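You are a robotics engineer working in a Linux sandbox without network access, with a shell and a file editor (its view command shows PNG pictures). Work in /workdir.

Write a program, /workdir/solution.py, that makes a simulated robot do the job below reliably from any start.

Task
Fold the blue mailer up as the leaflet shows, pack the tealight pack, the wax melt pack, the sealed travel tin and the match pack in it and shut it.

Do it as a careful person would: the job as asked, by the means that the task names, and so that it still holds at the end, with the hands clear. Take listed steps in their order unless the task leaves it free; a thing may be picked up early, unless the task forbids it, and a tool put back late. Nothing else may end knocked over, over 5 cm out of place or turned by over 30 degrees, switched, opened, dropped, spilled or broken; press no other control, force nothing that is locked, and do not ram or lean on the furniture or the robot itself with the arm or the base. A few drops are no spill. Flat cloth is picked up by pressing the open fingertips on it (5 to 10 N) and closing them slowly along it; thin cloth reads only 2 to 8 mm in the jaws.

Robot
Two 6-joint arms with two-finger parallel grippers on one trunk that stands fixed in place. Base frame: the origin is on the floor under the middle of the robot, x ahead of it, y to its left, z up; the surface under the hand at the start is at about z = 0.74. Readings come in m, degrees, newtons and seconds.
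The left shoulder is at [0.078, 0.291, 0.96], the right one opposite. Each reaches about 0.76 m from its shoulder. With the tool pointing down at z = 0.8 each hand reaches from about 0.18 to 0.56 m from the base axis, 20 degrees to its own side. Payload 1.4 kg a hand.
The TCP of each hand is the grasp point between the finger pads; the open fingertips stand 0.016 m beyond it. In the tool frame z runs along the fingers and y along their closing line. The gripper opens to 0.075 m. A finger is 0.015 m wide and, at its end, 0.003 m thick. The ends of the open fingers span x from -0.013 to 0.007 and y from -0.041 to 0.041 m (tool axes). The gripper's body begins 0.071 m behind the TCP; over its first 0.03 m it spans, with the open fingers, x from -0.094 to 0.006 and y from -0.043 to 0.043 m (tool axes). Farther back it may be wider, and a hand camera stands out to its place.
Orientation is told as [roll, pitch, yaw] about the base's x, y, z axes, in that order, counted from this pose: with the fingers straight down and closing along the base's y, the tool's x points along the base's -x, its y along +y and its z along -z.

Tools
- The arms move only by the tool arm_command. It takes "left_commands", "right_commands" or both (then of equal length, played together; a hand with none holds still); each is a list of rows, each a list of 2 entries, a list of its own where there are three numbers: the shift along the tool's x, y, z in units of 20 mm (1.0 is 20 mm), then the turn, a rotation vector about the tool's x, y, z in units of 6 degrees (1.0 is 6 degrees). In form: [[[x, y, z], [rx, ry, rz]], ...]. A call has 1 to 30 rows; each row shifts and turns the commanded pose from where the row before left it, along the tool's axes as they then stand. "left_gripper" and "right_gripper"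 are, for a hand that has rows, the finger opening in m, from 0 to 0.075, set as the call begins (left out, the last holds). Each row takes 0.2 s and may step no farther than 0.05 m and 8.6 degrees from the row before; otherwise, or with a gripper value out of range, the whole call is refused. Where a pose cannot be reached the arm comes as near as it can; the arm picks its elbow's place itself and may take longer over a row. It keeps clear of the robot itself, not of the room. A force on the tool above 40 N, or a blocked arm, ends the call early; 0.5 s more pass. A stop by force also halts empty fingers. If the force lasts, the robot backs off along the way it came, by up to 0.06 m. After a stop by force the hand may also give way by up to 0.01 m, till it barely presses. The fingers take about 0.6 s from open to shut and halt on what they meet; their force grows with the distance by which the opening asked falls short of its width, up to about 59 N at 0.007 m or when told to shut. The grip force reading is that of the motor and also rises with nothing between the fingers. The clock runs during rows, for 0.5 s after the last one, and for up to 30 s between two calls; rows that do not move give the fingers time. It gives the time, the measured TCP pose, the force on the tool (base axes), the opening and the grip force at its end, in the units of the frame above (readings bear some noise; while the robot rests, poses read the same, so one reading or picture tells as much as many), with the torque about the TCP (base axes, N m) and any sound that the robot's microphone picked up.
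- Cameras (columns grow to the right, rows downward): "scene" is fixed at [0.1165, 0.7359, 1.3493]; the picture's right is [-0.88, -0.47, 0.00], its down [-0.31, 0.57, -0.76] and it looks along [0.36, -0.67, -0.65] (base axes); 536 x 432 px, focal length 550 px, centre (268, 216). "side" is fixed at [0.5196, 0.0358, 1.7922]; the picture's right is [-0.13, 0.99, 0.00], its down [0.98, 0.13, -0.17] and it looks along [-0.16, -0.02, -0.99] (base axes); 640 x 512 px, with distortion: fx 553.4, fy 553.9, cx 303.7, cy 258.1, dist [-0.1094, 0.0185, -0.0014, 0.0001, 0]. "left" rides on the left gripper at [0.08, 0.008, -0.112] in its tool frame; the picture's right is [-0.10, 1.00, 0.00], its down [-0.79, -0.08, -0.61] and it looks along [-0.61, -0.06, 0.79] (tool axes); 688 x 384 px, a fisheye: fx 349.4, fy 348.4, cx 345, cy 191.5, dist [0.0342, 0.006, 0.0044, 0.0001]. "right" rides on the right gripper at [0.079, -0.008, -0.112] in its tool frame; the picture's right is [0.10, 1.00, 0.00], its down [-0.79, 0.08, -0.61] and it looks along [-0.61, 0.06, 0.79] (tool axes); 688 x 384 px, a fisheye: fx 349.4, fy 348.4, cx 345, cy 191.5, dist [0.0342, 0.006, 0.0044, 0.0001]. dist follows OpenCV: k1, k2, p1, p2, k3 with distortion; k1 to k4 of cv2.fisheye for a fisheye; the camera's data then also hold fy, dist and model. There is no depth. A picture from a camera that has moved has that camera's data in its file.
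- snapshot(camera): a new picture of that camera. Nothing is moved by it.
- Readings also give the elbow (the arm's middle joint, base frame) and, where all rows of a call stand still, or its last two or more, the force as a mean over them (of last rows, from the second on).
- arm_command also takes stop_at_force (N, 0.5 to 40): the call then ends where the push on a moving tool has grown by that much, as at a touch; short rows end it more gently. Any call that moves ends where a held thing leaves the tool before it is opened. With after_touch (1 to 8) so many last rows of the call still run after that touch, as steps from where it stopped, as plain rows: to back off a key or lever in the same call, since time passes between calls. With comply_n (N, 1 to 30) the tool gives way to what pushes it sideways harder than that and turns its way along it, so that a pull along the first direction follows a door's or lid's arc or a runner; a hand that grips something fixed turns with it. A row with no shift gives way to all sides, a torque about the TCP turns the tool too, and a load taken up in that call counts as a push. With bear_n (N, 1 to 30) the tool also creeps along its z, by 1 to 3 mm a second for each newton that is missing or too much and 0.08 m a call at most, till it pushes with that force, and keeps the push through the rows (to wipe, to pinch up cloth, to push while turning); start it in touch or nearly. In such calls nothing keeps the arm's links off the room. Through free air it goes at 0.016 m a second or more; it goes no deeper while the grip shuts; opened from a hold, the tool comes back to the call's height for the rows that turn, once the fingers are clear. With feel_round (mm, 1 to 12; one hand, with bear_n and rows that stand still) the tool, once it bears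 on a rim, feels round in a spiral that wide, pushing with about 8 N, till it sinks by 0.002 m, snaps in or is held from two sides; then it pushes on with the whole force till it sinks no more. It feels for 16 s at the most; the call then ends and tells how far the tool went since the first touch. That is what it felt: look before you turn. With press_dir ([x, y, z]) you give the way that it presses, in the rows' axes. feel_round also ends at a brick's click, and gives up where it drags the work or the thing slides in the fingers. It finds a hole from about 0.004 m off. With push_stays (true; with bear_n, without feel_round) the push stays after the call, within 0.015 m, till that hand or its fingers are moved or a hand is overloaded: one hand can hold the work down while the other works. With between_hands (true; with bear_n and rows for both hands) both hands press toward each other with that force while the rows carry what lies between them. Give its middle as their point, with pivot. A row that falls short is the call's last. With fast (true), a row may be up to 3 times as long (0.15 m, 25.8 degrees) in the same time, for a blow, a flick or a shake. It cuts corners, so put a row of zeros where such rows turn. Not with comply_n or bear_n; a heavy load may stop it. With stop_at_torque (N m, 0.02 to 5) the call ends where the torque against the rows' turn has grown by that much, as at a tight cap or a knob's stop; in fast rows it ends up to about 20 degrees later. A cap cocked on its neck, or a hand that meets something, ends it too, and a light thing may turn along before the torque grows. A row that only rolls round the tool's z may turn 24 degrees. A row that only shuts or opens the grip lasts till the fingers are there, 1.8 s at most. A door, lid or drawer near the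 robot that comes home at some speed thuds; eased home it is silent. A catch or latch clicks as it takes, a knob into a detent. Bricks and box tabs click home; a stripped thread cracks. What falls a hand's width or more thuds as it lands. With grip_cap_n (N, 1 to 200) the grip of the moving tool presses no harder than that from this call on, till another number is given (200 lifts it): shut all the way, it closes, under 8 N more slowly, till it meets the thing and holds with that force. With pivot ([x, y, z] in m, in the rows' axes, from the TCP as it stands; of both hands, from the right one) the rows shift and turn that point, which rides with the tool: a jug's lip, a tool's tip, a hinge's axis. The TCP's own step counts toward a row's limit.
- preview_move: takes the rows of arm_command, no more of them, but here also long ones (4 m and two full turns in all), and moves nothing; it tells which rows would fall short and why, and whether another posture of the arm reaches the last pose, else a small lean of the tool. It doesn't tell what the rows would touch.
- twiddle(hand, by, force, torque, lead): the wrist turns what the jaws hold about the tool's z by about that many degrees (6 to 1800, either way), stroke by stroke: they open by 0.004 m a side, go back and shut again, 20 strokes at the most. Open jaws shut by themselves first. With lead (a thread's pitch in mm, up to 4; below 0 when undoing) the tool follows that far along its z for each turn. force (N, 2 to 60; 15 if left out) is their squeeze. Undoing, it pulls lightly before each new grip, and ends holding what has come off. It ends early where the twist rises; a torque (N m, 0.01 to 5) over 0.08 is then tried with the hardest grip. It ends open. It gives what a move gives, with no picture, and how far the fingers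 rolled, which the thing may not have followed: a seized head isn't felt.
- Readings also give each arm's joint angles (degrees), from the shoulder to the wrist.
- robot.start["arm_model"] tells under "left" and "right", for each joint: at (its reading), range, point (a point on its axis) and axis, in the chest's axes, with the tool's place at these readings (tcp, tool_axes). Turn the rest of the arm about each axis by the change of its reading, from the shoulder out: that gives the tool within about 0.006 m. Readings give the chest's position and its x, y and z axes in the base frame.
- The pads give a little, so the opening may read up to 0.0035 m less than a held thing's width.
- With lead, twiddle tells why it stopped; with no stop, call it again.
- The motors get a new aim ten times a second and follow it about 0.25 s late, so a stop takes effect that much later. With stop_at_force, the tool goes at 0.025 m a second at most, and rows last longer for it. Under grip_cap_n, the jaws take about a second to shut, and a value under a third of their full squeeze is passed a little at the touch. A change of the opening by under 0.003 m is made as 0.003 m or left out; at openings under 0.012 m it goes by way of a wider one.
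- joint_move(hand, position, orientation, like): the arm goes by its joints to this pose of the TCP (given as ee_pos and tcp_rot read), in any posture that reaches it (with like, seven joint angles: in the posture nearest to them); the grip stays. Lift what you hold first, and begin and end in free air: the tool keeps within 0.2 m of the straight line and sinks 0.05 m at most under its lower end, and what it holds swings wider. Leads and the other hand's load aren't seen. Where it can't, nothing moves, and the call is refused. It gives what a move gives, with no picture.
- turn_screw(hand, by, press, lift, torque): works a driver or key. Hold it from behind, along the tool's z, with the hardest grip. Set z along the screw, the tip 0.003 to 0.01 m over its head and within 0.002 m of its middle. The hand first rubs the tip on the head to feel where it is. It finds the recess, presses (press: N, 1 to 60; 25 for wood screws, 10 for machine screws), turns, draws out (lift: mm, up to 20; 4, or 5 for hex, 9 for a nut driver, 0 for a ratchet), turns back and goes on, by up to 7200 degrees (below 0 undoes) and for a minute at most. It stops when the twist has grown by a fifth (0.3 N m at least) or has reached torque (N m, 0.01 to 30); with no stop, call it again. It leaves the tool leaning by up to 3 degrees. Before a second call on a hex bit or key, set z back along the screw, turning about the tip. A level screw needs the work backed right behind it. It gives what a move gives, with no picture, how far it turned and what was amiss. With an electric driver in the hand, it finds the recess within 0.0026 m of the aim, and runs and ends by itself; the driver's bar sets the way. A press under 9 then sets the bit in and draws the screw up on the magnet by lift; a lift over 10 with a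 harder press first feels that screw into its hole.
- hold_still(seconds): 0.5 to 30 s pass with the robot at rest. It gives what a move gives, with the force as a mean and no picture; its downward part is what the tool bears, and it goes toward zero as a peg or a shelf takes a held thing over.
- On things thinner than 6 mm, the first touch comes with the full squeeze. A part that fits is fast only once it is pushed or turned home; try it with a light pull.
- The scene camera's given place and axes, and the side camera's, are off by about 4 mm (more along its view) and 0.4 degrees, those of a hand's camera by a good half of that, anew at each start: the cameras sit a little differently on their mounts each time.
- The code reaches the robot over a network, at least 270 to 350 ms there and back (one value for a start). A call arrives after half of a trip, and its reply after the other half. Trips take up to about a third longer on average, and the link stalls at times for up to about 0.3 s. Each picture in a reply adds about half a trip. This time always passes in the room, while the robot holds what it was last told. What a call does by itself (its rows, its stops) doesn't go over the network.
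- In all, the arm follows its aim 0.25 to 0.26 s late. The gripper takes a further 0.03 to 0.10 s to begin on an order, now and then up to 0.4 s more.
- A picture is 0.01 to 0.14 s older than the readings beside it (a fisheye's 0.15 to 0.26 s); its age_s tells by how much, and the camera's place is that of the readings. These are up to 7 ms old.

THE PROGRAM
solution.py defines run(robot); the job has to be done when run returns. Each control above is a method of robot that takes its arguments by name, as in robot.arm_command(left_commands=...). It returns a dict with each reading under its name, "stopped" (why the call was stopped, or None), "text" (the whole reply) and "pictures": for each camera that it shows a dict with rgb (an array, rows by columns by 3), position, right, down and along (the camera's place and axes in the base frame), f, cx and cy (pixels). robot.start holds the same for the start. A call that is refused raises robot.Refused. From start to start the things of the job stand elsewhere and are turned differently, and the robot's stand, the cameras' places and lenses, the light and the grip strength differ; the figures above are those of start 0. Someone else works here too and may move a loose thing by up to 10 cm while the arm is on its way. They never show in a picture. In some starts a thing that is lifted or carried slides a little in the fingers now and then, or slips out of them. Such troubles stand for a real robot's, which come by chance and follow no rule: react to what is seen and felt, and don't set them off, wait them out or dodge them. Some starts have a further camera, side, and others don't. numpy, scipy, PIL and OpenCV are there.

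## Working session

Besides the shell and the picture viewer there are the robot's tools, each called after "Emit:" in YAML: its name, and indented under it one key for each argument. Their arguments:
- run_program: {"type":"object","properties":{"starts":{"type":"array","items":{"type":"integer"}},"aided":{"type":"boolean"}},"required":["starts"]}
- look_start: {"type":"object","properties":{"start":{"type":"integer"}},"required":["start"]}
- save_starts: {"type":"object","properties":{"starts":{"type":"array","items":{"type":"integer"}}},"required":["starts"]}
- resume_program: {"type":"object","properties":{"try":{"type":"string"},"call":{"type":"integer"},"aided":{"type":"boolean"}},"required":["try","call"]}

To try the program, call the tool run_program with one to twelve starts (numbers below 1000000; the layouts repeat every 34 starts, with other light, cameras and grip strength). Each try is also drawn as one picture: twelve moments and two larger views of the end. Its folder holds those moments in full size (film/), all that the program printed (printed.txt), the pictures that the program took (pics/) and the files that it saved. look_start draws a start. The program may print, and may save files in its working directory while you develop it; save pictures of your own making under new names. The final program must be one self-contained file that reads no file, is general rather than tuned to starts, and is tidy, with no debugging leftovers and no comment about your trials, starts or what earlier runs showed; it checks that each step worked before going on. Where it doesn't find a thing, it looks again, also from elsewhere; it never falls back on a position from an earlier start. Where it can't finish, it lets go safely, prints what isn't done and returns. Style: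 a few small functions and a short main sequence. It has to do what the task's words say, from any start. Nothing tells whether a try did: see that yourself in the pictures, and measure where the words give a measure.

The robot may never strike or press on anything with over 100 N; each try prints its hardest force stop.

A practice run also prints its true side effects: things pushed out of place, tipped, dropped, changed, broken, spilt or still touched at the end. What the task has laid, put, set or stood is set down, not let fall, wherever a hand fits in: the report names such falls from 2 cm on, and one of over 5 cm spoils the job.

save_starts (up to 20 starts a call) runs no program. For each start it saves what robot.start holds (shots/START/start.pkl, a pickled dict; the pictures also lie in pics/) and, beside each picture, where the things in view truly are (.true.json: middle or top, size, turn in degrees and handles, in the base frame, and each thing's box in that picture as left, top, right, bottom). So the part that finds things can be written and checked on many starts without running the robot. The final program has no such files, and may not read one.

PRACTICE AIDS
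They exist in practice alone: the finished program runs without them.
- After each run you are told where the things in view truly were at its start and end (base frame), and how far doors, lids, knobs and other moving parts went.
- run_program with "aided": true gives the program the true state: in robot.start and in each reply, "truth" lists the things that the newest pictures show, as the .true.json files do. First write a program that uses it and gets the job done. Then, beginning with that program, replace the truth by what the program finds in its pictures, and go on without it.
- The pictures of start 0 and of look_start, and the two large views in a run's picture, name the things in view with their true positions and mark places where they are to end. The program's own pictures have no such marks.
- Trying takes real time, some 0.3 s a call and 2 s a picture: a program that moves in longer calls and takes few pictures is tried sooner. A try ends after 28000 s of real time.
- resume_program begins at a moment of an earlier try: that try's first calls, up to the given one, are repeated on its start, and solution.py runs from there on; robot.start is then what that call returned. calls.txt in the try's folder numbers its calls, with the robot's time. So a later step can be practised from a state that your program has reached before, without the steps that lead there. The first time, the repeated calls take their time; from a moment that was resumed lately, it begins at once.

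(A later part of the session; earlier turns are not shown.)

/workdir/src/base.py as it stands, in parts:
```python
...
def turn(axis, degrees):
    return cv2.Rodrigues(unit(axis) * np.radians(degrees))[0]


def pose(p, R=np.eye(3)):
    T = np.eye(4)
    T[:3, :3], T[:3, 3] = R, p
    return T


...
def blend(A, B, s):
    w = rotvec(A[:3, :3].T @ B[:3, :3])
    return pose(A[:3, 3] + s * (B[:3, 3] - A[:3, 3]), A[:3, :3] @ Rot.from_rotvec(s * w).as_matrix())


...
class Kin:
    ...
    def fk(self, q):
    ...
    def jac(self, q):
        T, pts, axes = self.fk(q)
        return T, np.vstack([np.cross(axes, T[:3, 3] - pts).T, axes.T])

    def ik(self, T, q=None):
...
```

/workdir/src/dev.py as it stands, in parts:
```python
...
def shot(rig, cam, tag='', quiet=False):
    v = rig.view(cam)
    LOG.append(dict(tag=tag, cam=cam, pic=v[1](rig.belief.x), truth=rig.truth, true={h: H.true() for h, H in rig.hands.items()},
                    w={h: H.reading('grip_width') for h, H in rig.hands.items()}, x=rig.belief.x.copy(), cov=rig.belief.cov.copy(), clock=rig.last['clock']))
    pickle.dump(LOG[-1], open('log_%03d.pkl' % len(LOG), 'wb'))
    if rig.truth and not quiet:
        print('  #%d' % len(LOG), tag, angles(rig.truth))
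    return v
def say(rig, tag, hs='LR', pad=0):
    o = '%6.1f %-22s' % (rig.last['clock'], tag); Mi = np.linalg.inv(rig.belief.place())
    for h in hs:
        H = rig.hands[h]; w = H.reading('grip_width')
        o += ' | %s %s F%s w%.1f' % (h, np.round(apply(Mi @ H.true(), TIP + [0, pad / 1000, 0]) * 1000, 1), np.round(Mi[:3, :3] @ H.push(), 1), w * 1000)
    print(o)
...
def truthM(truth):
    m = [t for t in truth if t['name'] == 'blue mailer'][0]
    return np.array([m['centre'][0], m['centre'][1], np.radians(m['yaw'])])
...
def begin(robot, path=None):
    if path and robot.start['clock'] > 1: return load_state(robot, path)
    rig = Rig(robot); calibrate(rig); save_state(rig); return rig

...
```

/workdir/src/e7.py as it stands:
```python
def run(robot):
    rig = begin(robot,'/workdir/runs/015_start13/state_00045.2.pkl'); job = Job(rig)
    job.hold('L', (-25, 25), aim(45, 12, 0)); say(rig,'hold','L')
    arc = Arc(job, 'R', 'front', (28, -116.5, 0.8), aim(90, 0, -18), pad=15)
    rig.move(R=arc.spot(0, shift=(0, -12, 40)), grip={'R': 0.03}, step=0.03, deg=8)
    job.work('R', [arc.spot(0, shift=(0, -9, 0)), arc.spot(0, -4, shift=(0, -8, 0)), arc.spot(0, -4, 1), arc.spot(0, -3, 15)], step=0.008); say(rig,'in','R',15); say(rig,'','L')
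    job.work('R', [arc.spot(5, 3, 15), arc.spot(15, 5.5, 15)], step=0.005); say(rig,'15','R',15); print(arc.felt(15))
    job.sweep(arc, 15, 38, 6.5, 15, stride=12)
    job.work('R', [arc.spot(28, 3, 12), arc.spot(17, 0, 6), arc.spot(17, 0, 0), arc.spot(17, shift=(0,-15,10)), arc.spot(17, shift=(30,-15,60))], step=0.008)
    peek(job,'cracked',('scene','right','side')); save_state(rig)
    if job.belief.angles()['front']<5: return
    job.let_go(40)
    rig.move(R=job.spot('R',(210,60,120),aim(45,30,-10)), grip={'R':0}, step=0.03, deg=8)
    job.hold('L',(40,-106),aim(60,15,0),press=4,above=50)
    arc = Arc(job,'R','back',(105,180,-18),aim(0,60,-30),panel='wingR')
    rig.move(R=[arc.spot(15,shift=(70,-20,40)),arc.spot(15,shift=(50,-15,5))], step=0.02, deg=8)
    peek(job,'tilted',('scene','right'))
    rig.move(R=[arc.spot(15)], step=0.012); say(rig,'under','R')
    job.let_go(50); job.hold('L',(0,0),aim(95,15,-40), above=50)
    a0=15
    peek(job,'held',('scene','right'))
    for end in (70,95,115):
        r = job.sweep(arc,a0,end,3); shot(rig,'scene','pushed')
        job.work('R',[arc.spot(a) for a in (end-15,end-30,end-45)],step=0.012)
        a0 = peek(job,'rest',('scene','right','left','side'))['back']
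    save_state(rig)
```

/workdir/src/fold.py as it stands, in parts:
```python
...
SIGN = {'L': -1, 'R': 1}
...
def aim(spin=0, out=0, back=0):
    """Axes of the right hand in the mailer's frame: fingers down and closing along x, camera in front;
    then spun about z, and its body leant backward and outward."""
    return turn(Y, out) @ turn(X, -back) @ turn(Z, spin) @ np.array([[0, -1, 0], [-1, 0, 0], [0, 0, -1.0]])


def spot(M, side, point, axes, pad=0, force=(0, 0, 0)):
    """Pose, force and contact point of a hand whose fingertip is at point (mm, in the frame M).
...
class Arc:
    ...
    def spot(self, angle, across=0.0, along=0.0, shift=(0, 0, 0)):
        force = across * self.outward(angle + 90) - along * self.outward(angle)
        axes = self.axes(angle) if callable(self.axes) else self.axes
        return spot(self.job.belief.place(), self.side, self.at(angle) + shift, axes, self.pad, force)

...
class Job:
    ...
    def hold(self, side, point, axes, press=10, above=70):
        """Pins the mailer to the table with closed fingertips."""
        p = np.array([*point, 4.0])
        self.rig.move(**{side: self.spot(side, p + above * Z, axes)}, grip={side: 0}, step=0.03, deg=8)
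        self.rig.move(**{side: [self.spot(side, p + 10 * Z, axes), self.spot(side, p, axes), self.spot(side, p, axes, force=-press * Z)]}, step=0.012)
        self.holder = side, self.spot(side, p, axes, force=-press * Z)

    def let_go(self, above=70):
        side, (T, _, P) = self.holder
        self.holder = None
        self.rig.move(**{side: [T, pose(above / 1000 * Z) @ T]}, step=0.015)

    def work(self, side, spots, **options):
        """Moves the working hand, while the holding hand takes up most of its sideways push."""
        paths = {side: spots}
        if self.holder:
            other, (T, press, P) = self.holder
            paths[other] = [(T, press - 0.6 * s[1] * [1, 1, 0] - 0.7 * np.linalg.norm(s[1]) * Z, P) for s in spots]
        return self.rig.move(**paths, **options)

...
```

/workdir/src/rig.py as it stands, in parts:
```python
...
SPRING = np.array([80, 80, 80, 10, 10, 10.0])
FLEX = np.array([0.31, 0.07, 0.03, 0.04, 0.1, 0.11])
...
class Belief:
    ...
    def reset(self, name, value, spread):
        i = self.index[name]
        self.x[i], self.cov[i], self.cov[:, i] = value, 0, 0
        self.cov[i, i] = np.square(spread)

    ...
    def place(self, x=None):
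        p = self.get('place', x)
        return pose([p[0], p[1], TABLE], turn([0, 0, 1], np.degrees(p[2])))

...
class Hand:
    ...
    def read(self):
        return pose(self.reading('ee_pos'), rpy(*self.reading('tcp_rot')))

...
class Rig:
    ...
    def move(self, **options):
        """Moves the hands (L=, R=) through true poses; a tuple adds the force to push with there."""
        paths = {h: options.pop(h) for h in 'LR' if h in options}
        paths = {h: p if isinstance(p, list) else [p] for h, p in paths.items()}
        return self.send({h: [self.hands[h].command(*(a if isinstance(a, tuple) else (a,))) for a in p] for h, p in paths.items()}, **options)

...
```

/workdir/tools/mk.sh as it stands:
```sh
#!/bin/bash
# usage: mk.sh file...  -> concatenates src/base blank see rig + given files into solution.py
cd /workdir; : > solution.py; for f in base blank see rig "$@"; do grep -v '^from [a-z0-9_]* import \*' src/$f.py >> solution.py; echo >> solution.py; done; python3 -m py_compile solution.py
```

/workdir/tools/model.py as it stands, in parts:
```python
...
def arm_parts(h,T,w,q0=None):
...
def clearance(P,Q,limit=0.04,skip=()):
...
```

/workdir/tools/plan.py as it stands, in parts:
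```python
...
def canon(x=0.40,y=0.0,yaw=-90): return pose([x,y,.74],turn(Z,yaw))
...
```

```bash
cd /workdir && cat > tools/keep.py <<'EOF'
import sys,re; sys.path.insert(0,'/workdir/tools')
from plan import *
D=pickle.load(open('/workdir/runs/019_start13/probe.pkl','rb'))
def first(t):
    m=re.findall(r'\(row (\d+): ([^;]*);',t)
    return min((int(a),b) for a,b in m) if m else (None,'ok')
from collections import Counter
print(Counter((d[0],first(d[3])[1]) for d in D))
if __name__=='__main__':
    n=0
    for kind,h,Ts,t in D:
        i,why=first(t)
        if kind=='body' and 'body' in why and i>1:
            P,q,m=arm_parts(h,blend(Ts[i-2],Ts[i-1],.5),0.075); s=SIGN[h]
            lo=min(((v[:,0].min(),n_,v[np.argmin(v[:,0])]) for n_,v in P if n_ not in('upper','fore')),key=lambda a:a[0])
            F,pts,ax=KIN[h].fk(q)
            print(h,lo[1],(lo[2]*[1000,-s*1000,1000]).round(),'j4',(pts[3]*[1000,-s*1000,1000]).round(),'tcp',(F[:3,3]*[1000,-s*1000,1000]).round()); n+=1
            if n>45: break
    o=[]
    for kind,h,Ts,t in D:
        i,why=first(t)
        if kind=='arm' and 'other arm' in why and i>1:
            A={h:arm_parts(h,blend(Ts[h][i-2],Ts[h][i-1],.5),0.075)[0] for h in 'LR'}
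            o.append(clearance(A['L'],A['R'],0.12)[0])
    print(sorted(o)[::4])
EOF
python3 tools/keep.py | tr -d "'"
```

```text
Counter({(arm, ok): 119, (body, "the arm would meet the robots body"): 94, (arm, the arm would meet the other arm): 67, (body, ok): 20, (arm, "the arm would meet the robots body"): 14, (body, joint 3 at its end (1 is at the shoulder)): 5, (body, joint 4 at its end (1 is at the shoulder)): 1})
R j5 [137. -36. 937.] j4 [184. -57. 937.] tcp [314. -55. 750.]
L f-1 [158.  17. 825.] j4 [222.  50. 996.] tcp [234.  91. 755.]
R j5 [119.  44. 950.] j4 [167.  25. 950.] tcp [284. -23. 751.]
L j5 [  62.  256. 1064.] j4 [ 111.  273. 1062.] tcp [228. 224. 852.]
R j5 [  85.  218. 1065.] j4 [ 136.  219. 1066.] tcp [231. 140. 853.]
L cam [164.  99. 830.] j4 [245. 146. 990.] tcp [300.  35. 782.]
R f+1 [145.  74. 911.] j4 [ 201.  163. 1062.] tcp [206.  50. 852.]
L cam [ 67. 141. 901.] j4 [ 124.  137. 1069.] tcp [198.  55. 852.]
R j5 [ 154.  -37. 1015.] j4 [ 202.  -55. 1015.] tcp [270. -36. 785.]
L cam [ 78. 230. 929.] j4 [ 149.  143. 1090.] tcp [199. 162. 854.]
R cam [160. -13. 800.] j4 [224.  36. 967.] tcp [316. -32. 752.]
L f-1 [152.  64. 852.] j4 [ 206.  108. 1024.] tcp [224.  61. 784.]
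R j5 [ 93. 204. 941.] j4 [145. 202. 942.] tcp [286. 167. 752.]
L cam [ 99. 283. 996.] j4 [ 153.  261. 1178.] tcp [229. 206. 953.]
R cam [ -21.    8. 1020.] j4 [  99.   91. 1157.] tcp [112. -44. 952.]
L cam [ 90. 250. 910.] j4 [ 178.  305. 1059.] tcp [230. 209. 852.]
R j5 [104. 185. 905.] j4 [155. 182. 905.] tcp [285.  44. 749.]
L j5 [104.  85. 974.] j4 [152.  67. 966.] tcp [286.  12. 781.]
R j5 [ -15.  -46. 1139.] j4 [  26.  -15. 1135.] tcp [154.  21. 951.]
L j5 [  95.  153. 1068.] j4 [ 145.  141. 1059.] tcp [210.  29. 852.]
R cam [107. 342. 876.] j4 [ 155.  296. 1073.] tcp [201. 217. 852.]
L f-1 [155.   3. 852.] j4 [ 213.   47. 1020.] tcp [224. -13. 784.]
R j5 [  44.  265. 1100.] j4 [  94.  279. 1102.] tcp [254. 177. 948.]
L j5 [127. -82. 991.] j4 [ 172. -105.  986.] tcp [267. -41. 783.]
L j5 [131.  27. 966.] j4 [179.   9. 958.] tcp [277.  58. 753.]
L j5 [109. 166. 958.] j4 [160. 160. 968.] tcp [269.  45. 781.]
R j5 [ 89. 205. 956.] j4 [140. 202. 957.] tcp [295. 187. 781.]
L j5 [  49.  262. 1158.] j4 [  99.  274. 1160.] tcp [125. 160. 951.]
R j5 [120. 136. 931.] j4 [171. 127. 931.] tcp [314. 128. 751.]
L cam [ 88. 162. 962.] j4 [ 218.  133. 1093.] tcp [186. 100. 855.]
R j5 [ 134.   75. 1017.] j4 [ 184.   61. 1017.] tcp [240.  86. 784.]
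L j5 [141. 190. 885.] j4 [192. 199. 888.] tcp [383. 160. 749.]
R j5 [110.  77. 971.] j4 [158.  59. 971.] tcp [286.  -3. 782.]
L cam [106. 288. 915.] j4 [ 193.  275. 1085.] tcp [231. 215. 854.]
R cam [ 53.  41. 945.] j4 [ 178.   71. 1086.] tcp [174.  -5. 854.]
L j5 [134. 172. 945.] j4 [186. 175. 951.] tcp [315.  57. 780.]
R j5 [ 86. 184. 976.] j4 [137. 173. 976.] tcp [265. 132. 781.]
L j5 [ 110.  192. 1002.] j4 [ 161.  194. 1009.] tcp [249. 164. 784.]
R cam [-29. 206. 992.] j4 [  56.  255. 1166.] tcp [126. 171. 951.]
L f-1 [167. 144. 863.] j4 [ 248.  131. 1027.] tcp [265. 164. 785.]
R j5 [125. 215. 992.] j4 [174. 229. 994.] tcp [241. 132. 782.]
R j5 [115. 168. 940.] j4 [166. 163. 940.] tcp [288.  66. 752.]
L cam [  -1.  243. 1034.] j4 [ 112.  270. 1169.] tcp [114. 172. 953.]
R j5 [ 131.  162. 1035.] j4 [ 183.  161. 1035.] tcp [296.  49. 850.]
L j5 [ 136.  -83. 1015.] j4 [ 182. -105. 1009.] tcp [248. -62. 784.]
L j5 [   6.  280. 1136.] j4 [  52.  303. 1131.] tcp [198. 222. 951.]
[(0, f+1, f+1), (0, f+1, motor), (0, f-1, f+1), (0, f-1, f+1), (0, f-1, f+1), (0, f-1, f-1), (0, f-1, f-1), (0, j6, f+1), (0, j6, rail), (1, f-1, f+1), (2, j6, f+1), (4, f-1, f+1), (7, f+1, f+1), (10, rail, f-1), (12, j6, f+1), (15, j6, j5), (23, f+1, j5)]
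```

```bash
cd /workdir && cat > tools/keep2.py <<'EOF'
from keep import *
B=[]
for kind,h,Ts,t in D:
    i,why=first(t)
    if kind=='body' and 'body' in why and i>1:
        T=blend(Ts[i-2],Ts[i-1],.5); P,q,m=arm_parts(h,T,0.075); F,pts,ax=KIN[h].fk(q)
        B.append((h,T,P,pts))
def sd(v,x0,z0):
    a,b=v[...,0]-x0,v[...,2]-z0
    return np.where((a>0)|(b>0),np.hypot(np.maximum(a,0),np.maximum(b,0)),np.maximum(a,b))
best=[]
for x0 in np.arange(0.06,0.22,0.01):
    for z0 in np.arange(0.74,1.0,0.01):
        d=np.array([min(sd(v,x0,z0).min() for n,v in P if n not in('upper','fore')) for h,T,P,pts in B])
        best.append((np.median(abs(d-np.median(d))),d.std(),x0,z0,np.median(d)))
print(np.array(sorted(best)[:5]))
_,_,x0,z0,_=sorted(best)[0]
for h,T,P,pts in B[:60]:
    r=sorted((round(sd(v,x0,z0).min()*1000),n) for n,v in P if n not in('upper','fore'))
    print(r[0],round(T[1,3]*-SIGN[h]*1000),end='; ')
EOF
cd tools; python3 keep2.py | tr -d "'"
```

```text
Counter({(arm, ok): 119, (body, "the arm would meet the robots body"): 94, (arm, the arm would meet the other arm): 67, (body, ok): 20, (arm, "the arm would meet the robots body"): 14, (body, joint 3 at its end (1 is at the shoulder)): 5, (body, joint 4 at its end (1 is at the shoulder)): 1})
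[[ 0.003  0.019  0.21   0.92  -0.052]
 [ 0.003  0.019  0.2    0.91  -0.042]
 [ 0.003  0.019  0.19   0.9   -0.032]
 [ 0.003  0.019  0.18   0.89  -0.022]
 [ 0.003  0.019  0.17   0.88  -0.012]]
(-55, j6) -55; (-52, f-1) 91; (-77, cam) -23; (-56, f-1) 224; (-53, f+1) 140; (-46, cam) 35; (-47, f+1) 50; (-49, f-1) 55; (-50, f+1) -36; (-57, f-1) 162; (-50, cam) -32; (-58, f-1) 61; (-65, j6) 167; (19, f-1) 206; (-4, f-1) -44; (-28, cam) 209; (-86, cam) 44; (-57, rail) 12; (-8, f+1) 21; (-53, f-1) 29; (-50, f+1) 217; (-55, f-1) -14; (-6, cam) 177; (-55, f-1) -41; (-61, j6) 58; (-53, f-1) 45; (-63, j6) 187; (13, f+1) 160; (-61, j6) 128; (-46, f-1) 100; (-58, f+1) 86; (-55, j5) 160; (-56, rail) -3; (-16, cam) 215; (-47, f+1) -5; (-56, cam) 57; (-47, cam) 132; (-53, f-1) 164; (4, f-1) 171; (-43, f-1) 164; (-53, cam) 132; (-49, j6) 66; (-2, f+1) 172; (-52, cam) 49; (-53, f-1) -62; (-9, f-1) 222; (-49, f+1) 200; (-54, f+1) -41; (-54, cam) -23; (-52, f+1) 198; (-34, rail) 179; (-55, cam) 112; (-64, j6) 130; (-74, cam) 92; (-49, cam) 161; (-53, cam) 143; (-48, f+1) -33; (-55, f-1) 201; (-48, cam) -16; (-51, f-1) 15; 
```

```bash
cd /workdir
cat >> tools/plan.py <<'EOF'
def commanded(h,sp):
    T,F,P=sp; K=KIN[h]; q,m=K.ik(T); tau=K.jac(q)[1].T@np.r_[F,np.cross(P-T[:3,3],F)]; s=tau/SPRING
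    return K.fk(q+(1+FLEX)*s/max(1,np.degrees(abs(s).max())/13))[0], np.degrees(abs(s).max())
def bodygap(P):
    v=np.vstack([v for n,v in P if n not in('upper','fore')]); a,b=v[:,0]-.16,v[:,2]-.875
    return round(1000*np.where((a>0)|(b>0),np.hypot(np.maximum(a,0),np.maximum(b,0)),np.maximum(a,b)).min())
def forced(M,L,R):
    """L,R=(point,axes,pad,w,F)"""
    A={};o=''
    for h,a in (('L',L),('R',R)):
        sp=spot(M,h,np.array(a[0],float),a[1],a[2],np.array(a[4],float)); C,j=commanded(h,sp)
        A[h],q,m=arm_parts(h,C,a[3]/1000); o+=f' {h}: spring{j:.0f} m{m:.0f} body{bodygap(A[h])}/{bodygap(arm_parts(h,sp[0],a[3]/1000)[0])}'
    return o+' cmdLR '+str(clearance(A['L'],A['R'],0.06)[:2]).replace("'",'')
EOF
python3 - <<'EOF'
import sys; sys.path.insert(0,'/workdir/tools')
from plan import *
M=canon(.372,-.021,-80)
print(forced(M,((-25,25,4),aim(45,12,0),0,0,(0,-9,-20.5)),((28,-116,1),aim(90,0,-18),15,30,(0,15,-3))))
M=canon(.42)
for hp,ha,hf in (((15,35,4),aim(45,12,0),(0,-6,-27)),((15,35,4),aim(90,12,0),(0,-6,-27)),((15,35,4),aim(90,0,0),(0,-6,-27)),((0,35,4),aim(90,10,5),(0,-6,-27)),((0,35,4),aim(120,10,5),(0,-6,-27))):
  for wp,wa in (((35,-116,1),aim(90,0,-18)),((35,-116,1),aim(90,0,-28))):
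    print(hp,forced(M,(hp,ha,0,0,hf),(wp,wa,15,30,(0,14,-3))),'|',forced(M,(hp,ha,0,0,hf),(np.add(wp,(0,12,35)),wa,15,30,(0,15,-3))).split('cmdLR')[1])
EOF
```

```text
 L: spring8 m34 body93/150 R: spring14 m49 body59/23 cmdLR [(0, fore, j6), (0, j6, f-1)]
(15, 35, 4)  L: spring10 m29 body168/219 R: spring11 m62 body102/69 cmdLR [(0, fore, j6), (4, fore, rail)] |  [(0, fore, f-1), (0, fore, j6)]
(15, 35, 4)  L: spring10 m29 body168/219 R: spring9 m54 body67/37 cmdLR [(11, fore, j6), (27, fore, rail)] |  [(0, fore, f-1), (0, fore, j6)]
(15, 35, 4)  L: spring10 m32 body169/250 R: spring11 m62 body102/69 cmdLR [(0, fore, j56), (0, fore, j6)] |  [(0, fore, f-1), (0, fore, j56)]
(15, 35, 4)  L: spring10 m32 body169/250 R: spring9 m54 body67/37 cmdLR [(0, fore, j6), (0, j6, f-1)] |  [(0, fore, f-1), (0, fore, j6)]
(15, 35, 4)  L: spring10 m21 body184/250 R: spring11 m62 body102/69 cmdLR [(0, fore, f-1), (0, fore, j56)] |  [(0, fore, f-1), (0, fore, j56)]
(15, 35, 4)  L: spring10 m21 body184/250 R: spring9 m54 body67/37 cmdLR [(0, fore, j56), (0, fore, j6)] |  [(0, fore, f-1), (0, fore, j56)]
(0, 35, 4)  L: spring10 m21 body191/258 R: spring11 m62 body102/69 cmdLR [(0, fore, j56), (0, fore, j6)] |  [(0, fore, f-1), (0, fore, j56)]
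(0, 35, 4)  L: spring10 m21 body191/258 R: spring9 m54 body67/37 cmdLR [(0, fore, j6), (0, rail, f+1)] |  [(0, fore, f-1), (0, fore, j6)]
(0, 35, 4)  L: spring10 m25 body145/216 R: spring11 m62 body102/69 cmdLR [(0, fore, j56), (0, fore, j6)] |  [(0, fore, f-1), (0, fore, j56)]
(0, 35, 4)  L: spring10 m25 body145/216 R: spring9 m54 body67/37 cmdLR [(0, fore, j6), (0, j6, f-1)] |  [(0, fore, f-1), (0, fore, j56)]
```

```bash
cd /workdir && time python3 - <<'EOF'
import sys; sys.path.insert(0,'/workdir/tools')
from plan import *
import itertools
M=canon(.42)
def parts(h,a):
    sp=spot(M,h,np.array(a[0],float),a[1],a[2],np.array(a[4],float)); C,j=commanded(h,sp)
    P,q,m=arm_parts(h,C,a[3]/1000); return P,j,m
res=[]
for wx,wo in itertools.product((30,70),(0,10,20)):
    W=[parts('R',(p,aim(90,wo,-18),15,30,F)) for p,F in (((wx,-116,1),(0,13,-3)),((wx,-104,36),(0,14.5,-3)))]
    for dx,hy,sp,o,b in itertools.product((20,45),(30,),(0,45,90),(5,20),(0,12)):
        H,j,m=parts('L',((dx-wx,hy,4),aim(sp,o,b),0,0,(0,-7,-20)))
        c=min([60]+[clearance(H,w[0],0.06)[0][0] for w in W if clearance(H,w[0],0.06)])
        res.append((c,wx,wo,dx,hy,sp,o,b,round(j),round(m),round(W[0][1])))
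for wo in (0,10,20):
  for dx in (20,45):
    for r in sorted([r for r in res if r[2]==wo and r[3]==dx and r[9]>12],reverse=True)[:3]: print(r)
EOF
```

```text
(0, 70, 0, 20, 30, 90, 20, 0, 11, 32, 11)
(0, 70, 0, 20, 30, 45, 20, 0, 9, 27, 11)
(0, 70, 0, 20, 30, 0, 20, 0, 9, 30, 11)
(14, 70, 0, 45, 30, 0, 20, 12, 8, 13, 11)
(12, 30, 0, 45, 30, 0, 20, 12, 7, 16, 10)
(4, 30, 0, 45, 30, 0, 20, 0, 9, 37, 10)
(5, 70, 10, 20, 30, 0, 20, 0, 9, 30, 11)
(0, 70, 10, 20, 30, 90, 20, 0, 11, 32, 11)
(0, 70, 10, 20, 30, 45, 20, 0, 9, 27, 11)
(36, 70, 10, 45, 30, 0, 20, 12, 8, 13, 11)
(32, 30, 10, 45, 30, 0, 20, 12, 7, 16, 10)
(22, 70, 10, 45, 30, 0, 20, 0, 9, 33, 11)
(27, 70, 20, 20, 30, 0, 20, 0, 9, 30, 11)
(24, 30, 20, 20, 30, 0, 20, 0, 9, 35, 10)
(0, 70, 20, 20, 30, 90, 20, 0, 11, 32, 11)
(54, 30, 20, 45, 30, 0, 20, 12, 7, 16, 10)
(52, 70, 20, 45, 30, 0, 20, 12, 8, 13, 11)
(46, 70, 20, 45, 30, 0, 20, 0, 9, 33, 11)
real	0m10.050s
user	0m9.556s
sys	0m0.110s
```

```bash
cd /workdir && python3 - <<'EOF'
s=open('/workdir/src/fold.py').read()
s=s.replace("press - 0.6 * s[1] * [1, 1, 0]","press - 0.5 * s[1] * [1, 1, 0]")
open('/workdir/src/fold.py','w').write(s)
s=open('/workdir/src/e7.py').read()
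s=s.replace("job.hold('L', (-25, 25), aim(45, 12, 0))","job.hold('L', (-8, 28), aim(-10, 20, 0))").replace("(28, -116.5, 0.8), aim(90, 0, -18)","(40, -116.5, 2.3), aim(90, 14, -16)").replace("-3, 15)","-3, 13)").replace("3, 15), arc.spot(15, 5.5, 15)","3, 13), arc.spot(15, 5.5, 13)").replace("6.5, 15, stride","6.5, 13, stride")
open('/workdir/src/e7.py','w').write(s)
EOF
tools/mk.sh dev fold e7
```

```text
(no output)
```

Emit:
run_program:
  starts: [4]
  aided: true

```text
start 4: the program ran to its end; ended at 73 s after 38 calls; force stops 0; side effects: sampler box is still touched; picture: runs/020_start4/film.png
truly, at the start (base frame, m): blue mailer middle [0.426, 0.05, 0.741], turned -88.0 degrees; tealight pack middle [0.369, 0.321, 0.749], turned 16.0 degrees; blue mailer inside top [0.43, 0.05, 0.743], turned -88.0 degrees; wax melt pack middle [0.477, 0.34, 0.749], turned -47.0 degrees; sealed travel tin middle [0.514, -0.243, 0.75], turned -172.0 degrees; match pack middle [0.483, -0.314, 0.748], turned -15.0 degrees; blue mailer right front ear middle [0.343, -0.069, 0.741], turned to -0.0 degrees (shut 90.0, open 0.0); blue mailer left front ear middle [0.335, 0.163, 0.741], turned to -0.0 degrees (shut 90.0, open 0.0); blue mailer right inner wall middle [0.433, -0.137, 0.741], turned to 0.0 degrees (shut 90.0, open 0.0); blue mailer right wall top middle [0.432, -0.105, 0.741], turned to 0.0 degrees (shut 90.0, open 0.0); blue mailer right outer wall middle [0.43, -0.072, 0.741], turned to -0.0 degrees (shut 90.0, open 0.0); blue mailer front wall middle [0.338, 0.047, 0.741], turned to 0.0 degrees (shut 90.0, open 0.0); blue mailer left outer wall middle [0.421, 0.172, 0.741], turned to -0.0 degrees (shut 90.0, open 0.0); blue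 mailer left wall top middle [0.42, 0.205, 0.741], turned to 0.0 degrees (shut 90.0, open 0.0); blue mailer left inner wall middle [0.419, 0.237, 0.741], turned to 0.0 degrees (shut 90.0, open 0.0); blue mailer right back ear middle [0.517, -0.063, 0.741], turned to 0.0 degrees (shut 90.0, open 0.0)
truly, at the end (base frame, m): blue mailer middle [0.436, 0.048, 0.741], turned -83.0 degrees; tealight pack middle [0.369, 0.321, 0.749], turned 16.0 degrees; blue mailer inside top [0.44, 0.049, 0.743], turned -83.0 degrees; wax melt pack middle [0.477, 0.34, 0.749], turned -47.0 degrees; sealed travel tin middle [0.514, -0.243, 0.75], turned -172.0 degrees; match pack middle [0.483, -0.314, 0.748], turned -15.0 degrees; blue mailer back wall middle [0.524, 0.059, 0.742], turned to 0.0 degrees (shut 90.0, open 0.0); blue mailer front wall middle [0.349, 0.038, 0.742], turned to 0.0 degrees (shut 90.0, open 0.0); blue mailer right front ear middle [0.364, -0.077, 0.742], turned to 0.0 degrees (shut 90.0, open 0.0); blue mailer left outer wall middle [0.422, 0.17, 0.742], turned to 0.1 degrees (shut 90.0, open 0.0); blue mailer right outer wall middle [0.451, -0.073, 0.742], turned to 0.1 degrees (shut 90.0, open 0.0); blue mailer left back ear middle [0.508, 0.174, 0.742], turned to 0.1 degrees (shut 90.0, open 0.0); blue mailer right back ear middle [0.536, -0.057, 0.742], turned to 0.1 degrees (shut 90.0, open 0.0); blue mailer lid middle [0.609, 0.069, 0.742], turned to -0.0 degrees (shut 90.0, open 0.0); blue mailer left wall top middle [0.418, 0.202, 0.742], turned to 0.0 degrees (shut 90.0, open 0.0); blue mailer left front ear middle [0.336, 0.153, 0.742], turned to 0.0 degrees (shut 90.0, open 0.0)
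truly, parts that move: blue mailer right front ear turns from 90 (shut) to 0 (open) degrees: -0 at the start, -0 to -0 on the way, 0 at the end; blue mailer left front ear turns from 90 (shut) to 0 (open) degrees: -0 at the start, -0 to -0 on the way, 0 at the end; blue mailer right inner wall turns from 90 (shut) to 0 (open) degrees: 0 at the start, 0 to 0 on the way, 0 at the end; blue mailer right wall top turns from 90 (shut) to 0 (open) degrees: 0 at the start, 0 to 0 on the way, -0 at the end; blue mailer right outer wall turns from 90 (shut) to 0 (open) degrees: -0 at the start, -0 to 0.1 on the way, 0.1 at the end; blue mailer front wall turns from 90 (shut) to 0 (open) degrees: 0 at the start, 0 to 0 on the way, 0 at the end; blue mailer left outer wall turns from 90 (shut) to 0 (open) degrees: -0 at the start, -0 to 0.1 on the way, 0.1 at the end; blue mailer left wall top turns from 90 (shut) to 0 (open) degrees: 0 at the start, 0 to 0 on the way, 0 at the end
fixed 686
skip
STATE 42.9
  49.3 hold                   | L [ 4.6 29.4  5.8] F[  0.7  -0.7 -10.6] w0.0
  58.0 in                     | R [  51.  -105.     0.2] F[-0.4 10.4 -0.5] w30.4
  58.0                        | L [-1.7 31.3  4.9] F[  1.9  -8.  -20.4] w0.0
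  60.9 15                     | R [ 51.4 -46.7  35.2] F[-1.1  0.2  6.5] w29.6
(np.float64(108.83602143506629), np.float64(-1.9951481171056962))
  62.1 front 27>117.5 T-1.2   | R [ 34.9 -25.8  62.4] F[0.2 0.1 2.8] w30.0
  65.0 front 38>89.6 T-0.0    | R [ 51.  -58.6  37.9] F[-0.3 -0.  -0.7] w29.6
  #14 cracked M[436  48 741] y-83.0 t0
STATE 71.6
```

```bash
cd /workdir && grep -n "42.9" runs/020_start4/calls.txt; cat > src/e8.py <<'EOF'
def run(robot):
    rig = begin(robot,'/workdir/runs/020_start4/state_00042.9.pkl'); job = Job(rig)
    # finger on card
    job.hold('L', (70, 0), aim(0, 10, 0), press=30)
    for ax,w,d in ((aim(45),0,(0,1,0)),(aim(45),0.05,(1,0,0)),(aim(90,0,-15),0.03,(0,1,0))):
        pad = 15 if w==0.03 else 0
        p=np.array([110,-30,3.]); d=np.array(d)
        rig.move(R=[job.spot('R',p+40*Z,ax,pad),job.spot('R',p,ax,pad),job.spot('R',p,ax,pad,-5*Z)],grip={'R':w},step=0.02)
        for k in (30,45,60):
            rig.move(R=job.spot('R',p+k*d,ax,pad,-5*Z),step=0.005); say(rig,'slide','R',pad)
        rig.move(R=job.spot('R',p+k*d/2+40*Z,ax,pad),step=0.02)
    shot(rig,'scene')
    job.let_go()
    rig.move(L=job.spot('L',(200,0,100),aim(45)),step=0.03)
    p=np.array([20,0,3.]); ax=aim(45)
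    rig.move(R=[job.spot('R',p+40*Z,ax),job.spot('R',p,ax),job.spot('R',p,ax,0,-10*Z)],grip={'R':0},step=0.02)
    for k in (20,35,50,65):
        rig.move(R=job.spot('R',p+k*X,ax,0,-10*Z),step=0.005); say(rig,'drag','R')
    shot(rig,'scene')
    rig.move(R=[job.spot('R',p+50*X,ax),job.spot('R',p+50*X+50*Z,ax)],step=0.02)
    v=shot(rig,'scene'); rig.belief.reset('place',truthM(rig.truth),[.001,.001,.005])
    M=rig.belief.place()
    def both(a,z,F): return {h:spot(M@pose([0,0,0],turn(Z,a)),h,np.array([100,0,z]),aim(45),0,-F*Z) for h in 'LR'}
    rig.move(**both(0,40,0),step=0.03); rig.move(**both(0,3,0)); rig.move(**both(0,3,6))
    for a in (15,30,45):
        rig.move(**both(a,3,6),step=0.006); say(rig,'turn'); shot(rig,'scene')
EOF
tools/mk.sh dev fold e8
```

```text
27:27 42.9 s arm_command
```

Emit:
resume_program:
  try: "020_start4"
  call: 27
  aided: true

```text
start 4: the program ran to its end; ended at 110 s after 37 calls; force stops 0; side effects: sampler box is still touched; sampler box left side is still touched; picture: runs/021_start4/film.png
truly, at the start (base frame, m): blue mailer middle [0.426, 0.05, 0.741], turned -88.0 degrees; tealight pack middle [0.369, 0.321, 0.749], turned 16.0 degrees; blue mailer inside top [0.43, 0.05, 0.743], turned -88.0 degrees; wax melt pack middle [0.477, 0.34, 0.749], turned -47.0 degrees; sealed travel tin middle [0.514, -0.243, 0.75], turned -172.0 degrees; match pack middle [0.483, -0.314, 0.748], turned -15.0 degrees; blue mailer right front ear middle [0.343, -0.069, 0.741], turned to -0.0 degrees (shut 90.0, open 0.0); blue mailer left front ear middle [0.335, 0.163, 0.741], turned to -0.0 degrees (shut 90.0, open 0.0); blue mailer right inner wall middle [0.433, -0.137, 0.741], turned to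 0.0 degrees (shut 90.0, open 0.0); blue mailer right wall top middle [0.432, -0.105, 0.741], turned to 0.0 degrees (shut 90.0, open 0.0); blue mailer right outer wall middle [0.43, -0.072, 0.741], turned to -0.0 degrees (shut 90.0, open 0.0); blue mailer front wall middle [0.338, 0.047, 0.741], turned to 0.0 degrees (shut 90.0, open 0.0); blue mailer left outer wall middle [0.421, 0.172, 0.741], turned to -0.0 degrees (shut 90.0, open 0.0); blue mailer left wall top middle [0.42, 0.205, 0.741], turned to 0.0 degrees (shut 90.0, open 0.0); blue mailer left inner wall middle [0.419, 0.237, 0.741], turned to 0.0 degrees (shut 90.0, open 0.0); blue mailer right back ear middle [0.517, -0.063, 0.741], turned to 0.0 degrees (shut 90.0, open 0.0)
truly, at the end (base frame, m): blue mailer middle [0.428, 0.024, 0.741], turned -65.0 degrees; tealight pack middle [0.369, 0.321, 0.749], turned 16.0 degrees; blue mailer inside top [0.432, 0.026, 0.743], turned -65.0 degrees; wax melt pack middle [0.477, 0.34, 0.749], turned -47.0 degrees; sealed travel tin middle [0.514, -0.243, 0.75], turned -172.0 degrees; match pack middle [0.483, -0.314, 0.748], turned -15.0 degrees; blue mailer right outer wall middle [0.48, -0.087, 0.742], turned to 0.0 degrees (shut 90.0, open 0.0); blue mailer left outer wall middle [0.376, 0.135, 0.741], turned to 0.0 degrees (shut 90.0, open 0.0); blue mailer right wall top middle [0.494, -0.116, 0.742], turned to 0.4 degrees (shut 90.0, open 0.0); blue mailer left wall top middle [0.363, 0.165, 0.742], turned to 0.0 degrees (shut 90.0, open 0.0); blue mailer right back ear middle [0.556, -0.044, 0.742], turned to 0.0 degrees (shut 90.0, open 0.0); blue mailer left front ear middle [0.301, 0.093, 0.742], turned to 0.0 degrees (shut 90.0, open 0.0); blue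 mailer right inner wall middle [0.507, -0.145, 0.742], turned to 0.2 degrees (shut 90.0, open 0.0); blue mailer left inner wall middle [0.349, 0.194, 0.742], turned to -0.0 degrees (shut 90.0, open 0.0); blue mailer right front ear middle [0.399, -0.117, 0.742], turned to 0.0 degrees (shut 90.0, open 0.0); blue mailer left back ear middle [0.458, 0.166, 0.742], turned to 0.0 degrees (shut 90.0, open 0.0)
truly, parts that move: blue mailer right front ear turns from 90 (shut) to 0 (open) degrees: -0 at the start, -0 to -0 on the way, 0 at the end; blue mailer left front ear turns from 90 (shut) to 0 (open) degrees: -0 at the start, -0 to -0 on the way, 0 at the end; blue mailer right inner wall turns from 90 (shut) to 0 (open) degrees: 0 at the start, 0 to 0.2 on the way, 0.2 at the end; blue mailer right wall top turns from 90 (shut) to 0 (open) degrees: 0 at the start, -0.2 to 0.4 on the way, 0.4 at the end; blue mailer right outer wall turns from 90 (shut) to 0 (open) degrees: -0 at the start, -0 to -0 on the way, 0 at the end; blue mailer front wall turns from 90 (shut) to 0 (open) degrees: 0 at the start, 0 to 0 on the way, 0 at the end; blue mailer left outer wall turns from 90 (shut) to 0 (open) degrees: -0 at the start, -0 to -0 on the way, 0 at the end; blue mailer left wall top turns from 90 (shut) to 0 (open) degrees: 0 at the start, 0 to 0 on the way, 0 at the end
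  56.2 slide                  | R [112.8 -21.9   1. ] F[-0.2  1.6 -4.3] w0.0
  57.7 slide                  | R [113.   -8.3   1.3] F[-0.1  1.8 -4.5] w0.0
  59.3 slide                  | R [112.    6.4   1.1] F[-0.1  2.1 -4.6] w0.0
  65.0 slide                  | R [122.1 -27.2   1.3] F[ 1.2 -0.2 -4.2] w49.5
  66.4 slide                  | R [135.5 -25.3   1.5] F[ 1.7 -0.5 -3.9] w49.5
  67.9 slide                  | R [147.6 -25.    1.8] F[ 2.2 -0.4 -4. ] w49.5
  74.7 slide                  | R [111.6 -34.    0.8] F[ 0.3  4.4 -8.1] w30.0
  76.2 slide                  | R [110.9 -34.4   0.5] F[ 0.8  6.1 -9.3] w30.0
  77.6 slide                  | R [110.6 -34.4   0.2] F[  1.1   7.9 -10.3] w30.0
  #1  M[426  50 741] y-88.0 t0
  90.5 drag                   | R [23.2 -0.2  1.8] F[ 0.9 -0.4 -9.2] w0.0
  92.0 drag                   | R [23.9 -0.3  1.9] F[ 2.4 -0.2 -8.7] w0.0
  93.5 drag                   | R [33.5  1.5  2.1] F[ 3.5  0.  -8.5] w0.0
  95.0 drag                   | R [47.4  1.7  1.7] F[ 3.5 -0.  -8.4] w0.0
  #2  M[429  29 741] y-87.0 t0
  #3  M[428  27 741] y-87.0 t0
 104.5 turn                   | L [-101.6   -0.     4.4] F[ 1.2 -2.8 -5.7] w0.0 | R [101.1   1.    0.6] F[-0.5  2.4 -6.1] w0.0
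  #4  M[429  27 741] y-85.0 t0
 106.9 turn                   | L [-94.2 -23.8   4.2] F[ 1.7 -2.9 -6. ] w0.0 | R [97.4 24.   0.8] F[-0.9  2.4 -6.2] w0.0
  #5  M[428  25 741] y-76.0 t0
 109.3 turn                   | L [-81.3 -46.5   4.5] F[ 2.  -2.8 -6.7] w0.0 | R [85.4 49.1  1.6] F[-0.7  0.5 -5.2] w0.0
  #6  M[428  24 742] y-65.0 t0
```

```bash
cd /workdir; ls; wc -l src/*.py tools/*
```

```text
__pycache__
pics
pnp.pkl
runs
shots
solution.py
src
start0
tools
view
   96 src/base.py
   44 src/blank.py
   78 src/dev.py
   14 src/e1.py
   15 src/e2.py
   18 src/e3.py
   22 src/e4.py
   27 src/e5.py
   24 src/e6.py
   26 src/e7.py
   26 src/e8.py
   25 src/e9.py
  102 src/fold.py
   67 src/oldrig.py
  193 src/rig.py
  149 src/see.py
   34 tools/armid.py
   34 tools/armid2.py
   24 tools/armid3.py
   21 tools/cam.py
   23 tools/geo.py
   25 tools/keep.py
   20 tools/keep2.py
    5 tools/kins.py
   13 tools/logs.py
    3 tools/mk.sh
   97 tools/model.py
   14 tools/mont.py
   49 tools/plan.py
   40 tools/pnp.py
   16 tools/tab.py
 1344 total
```

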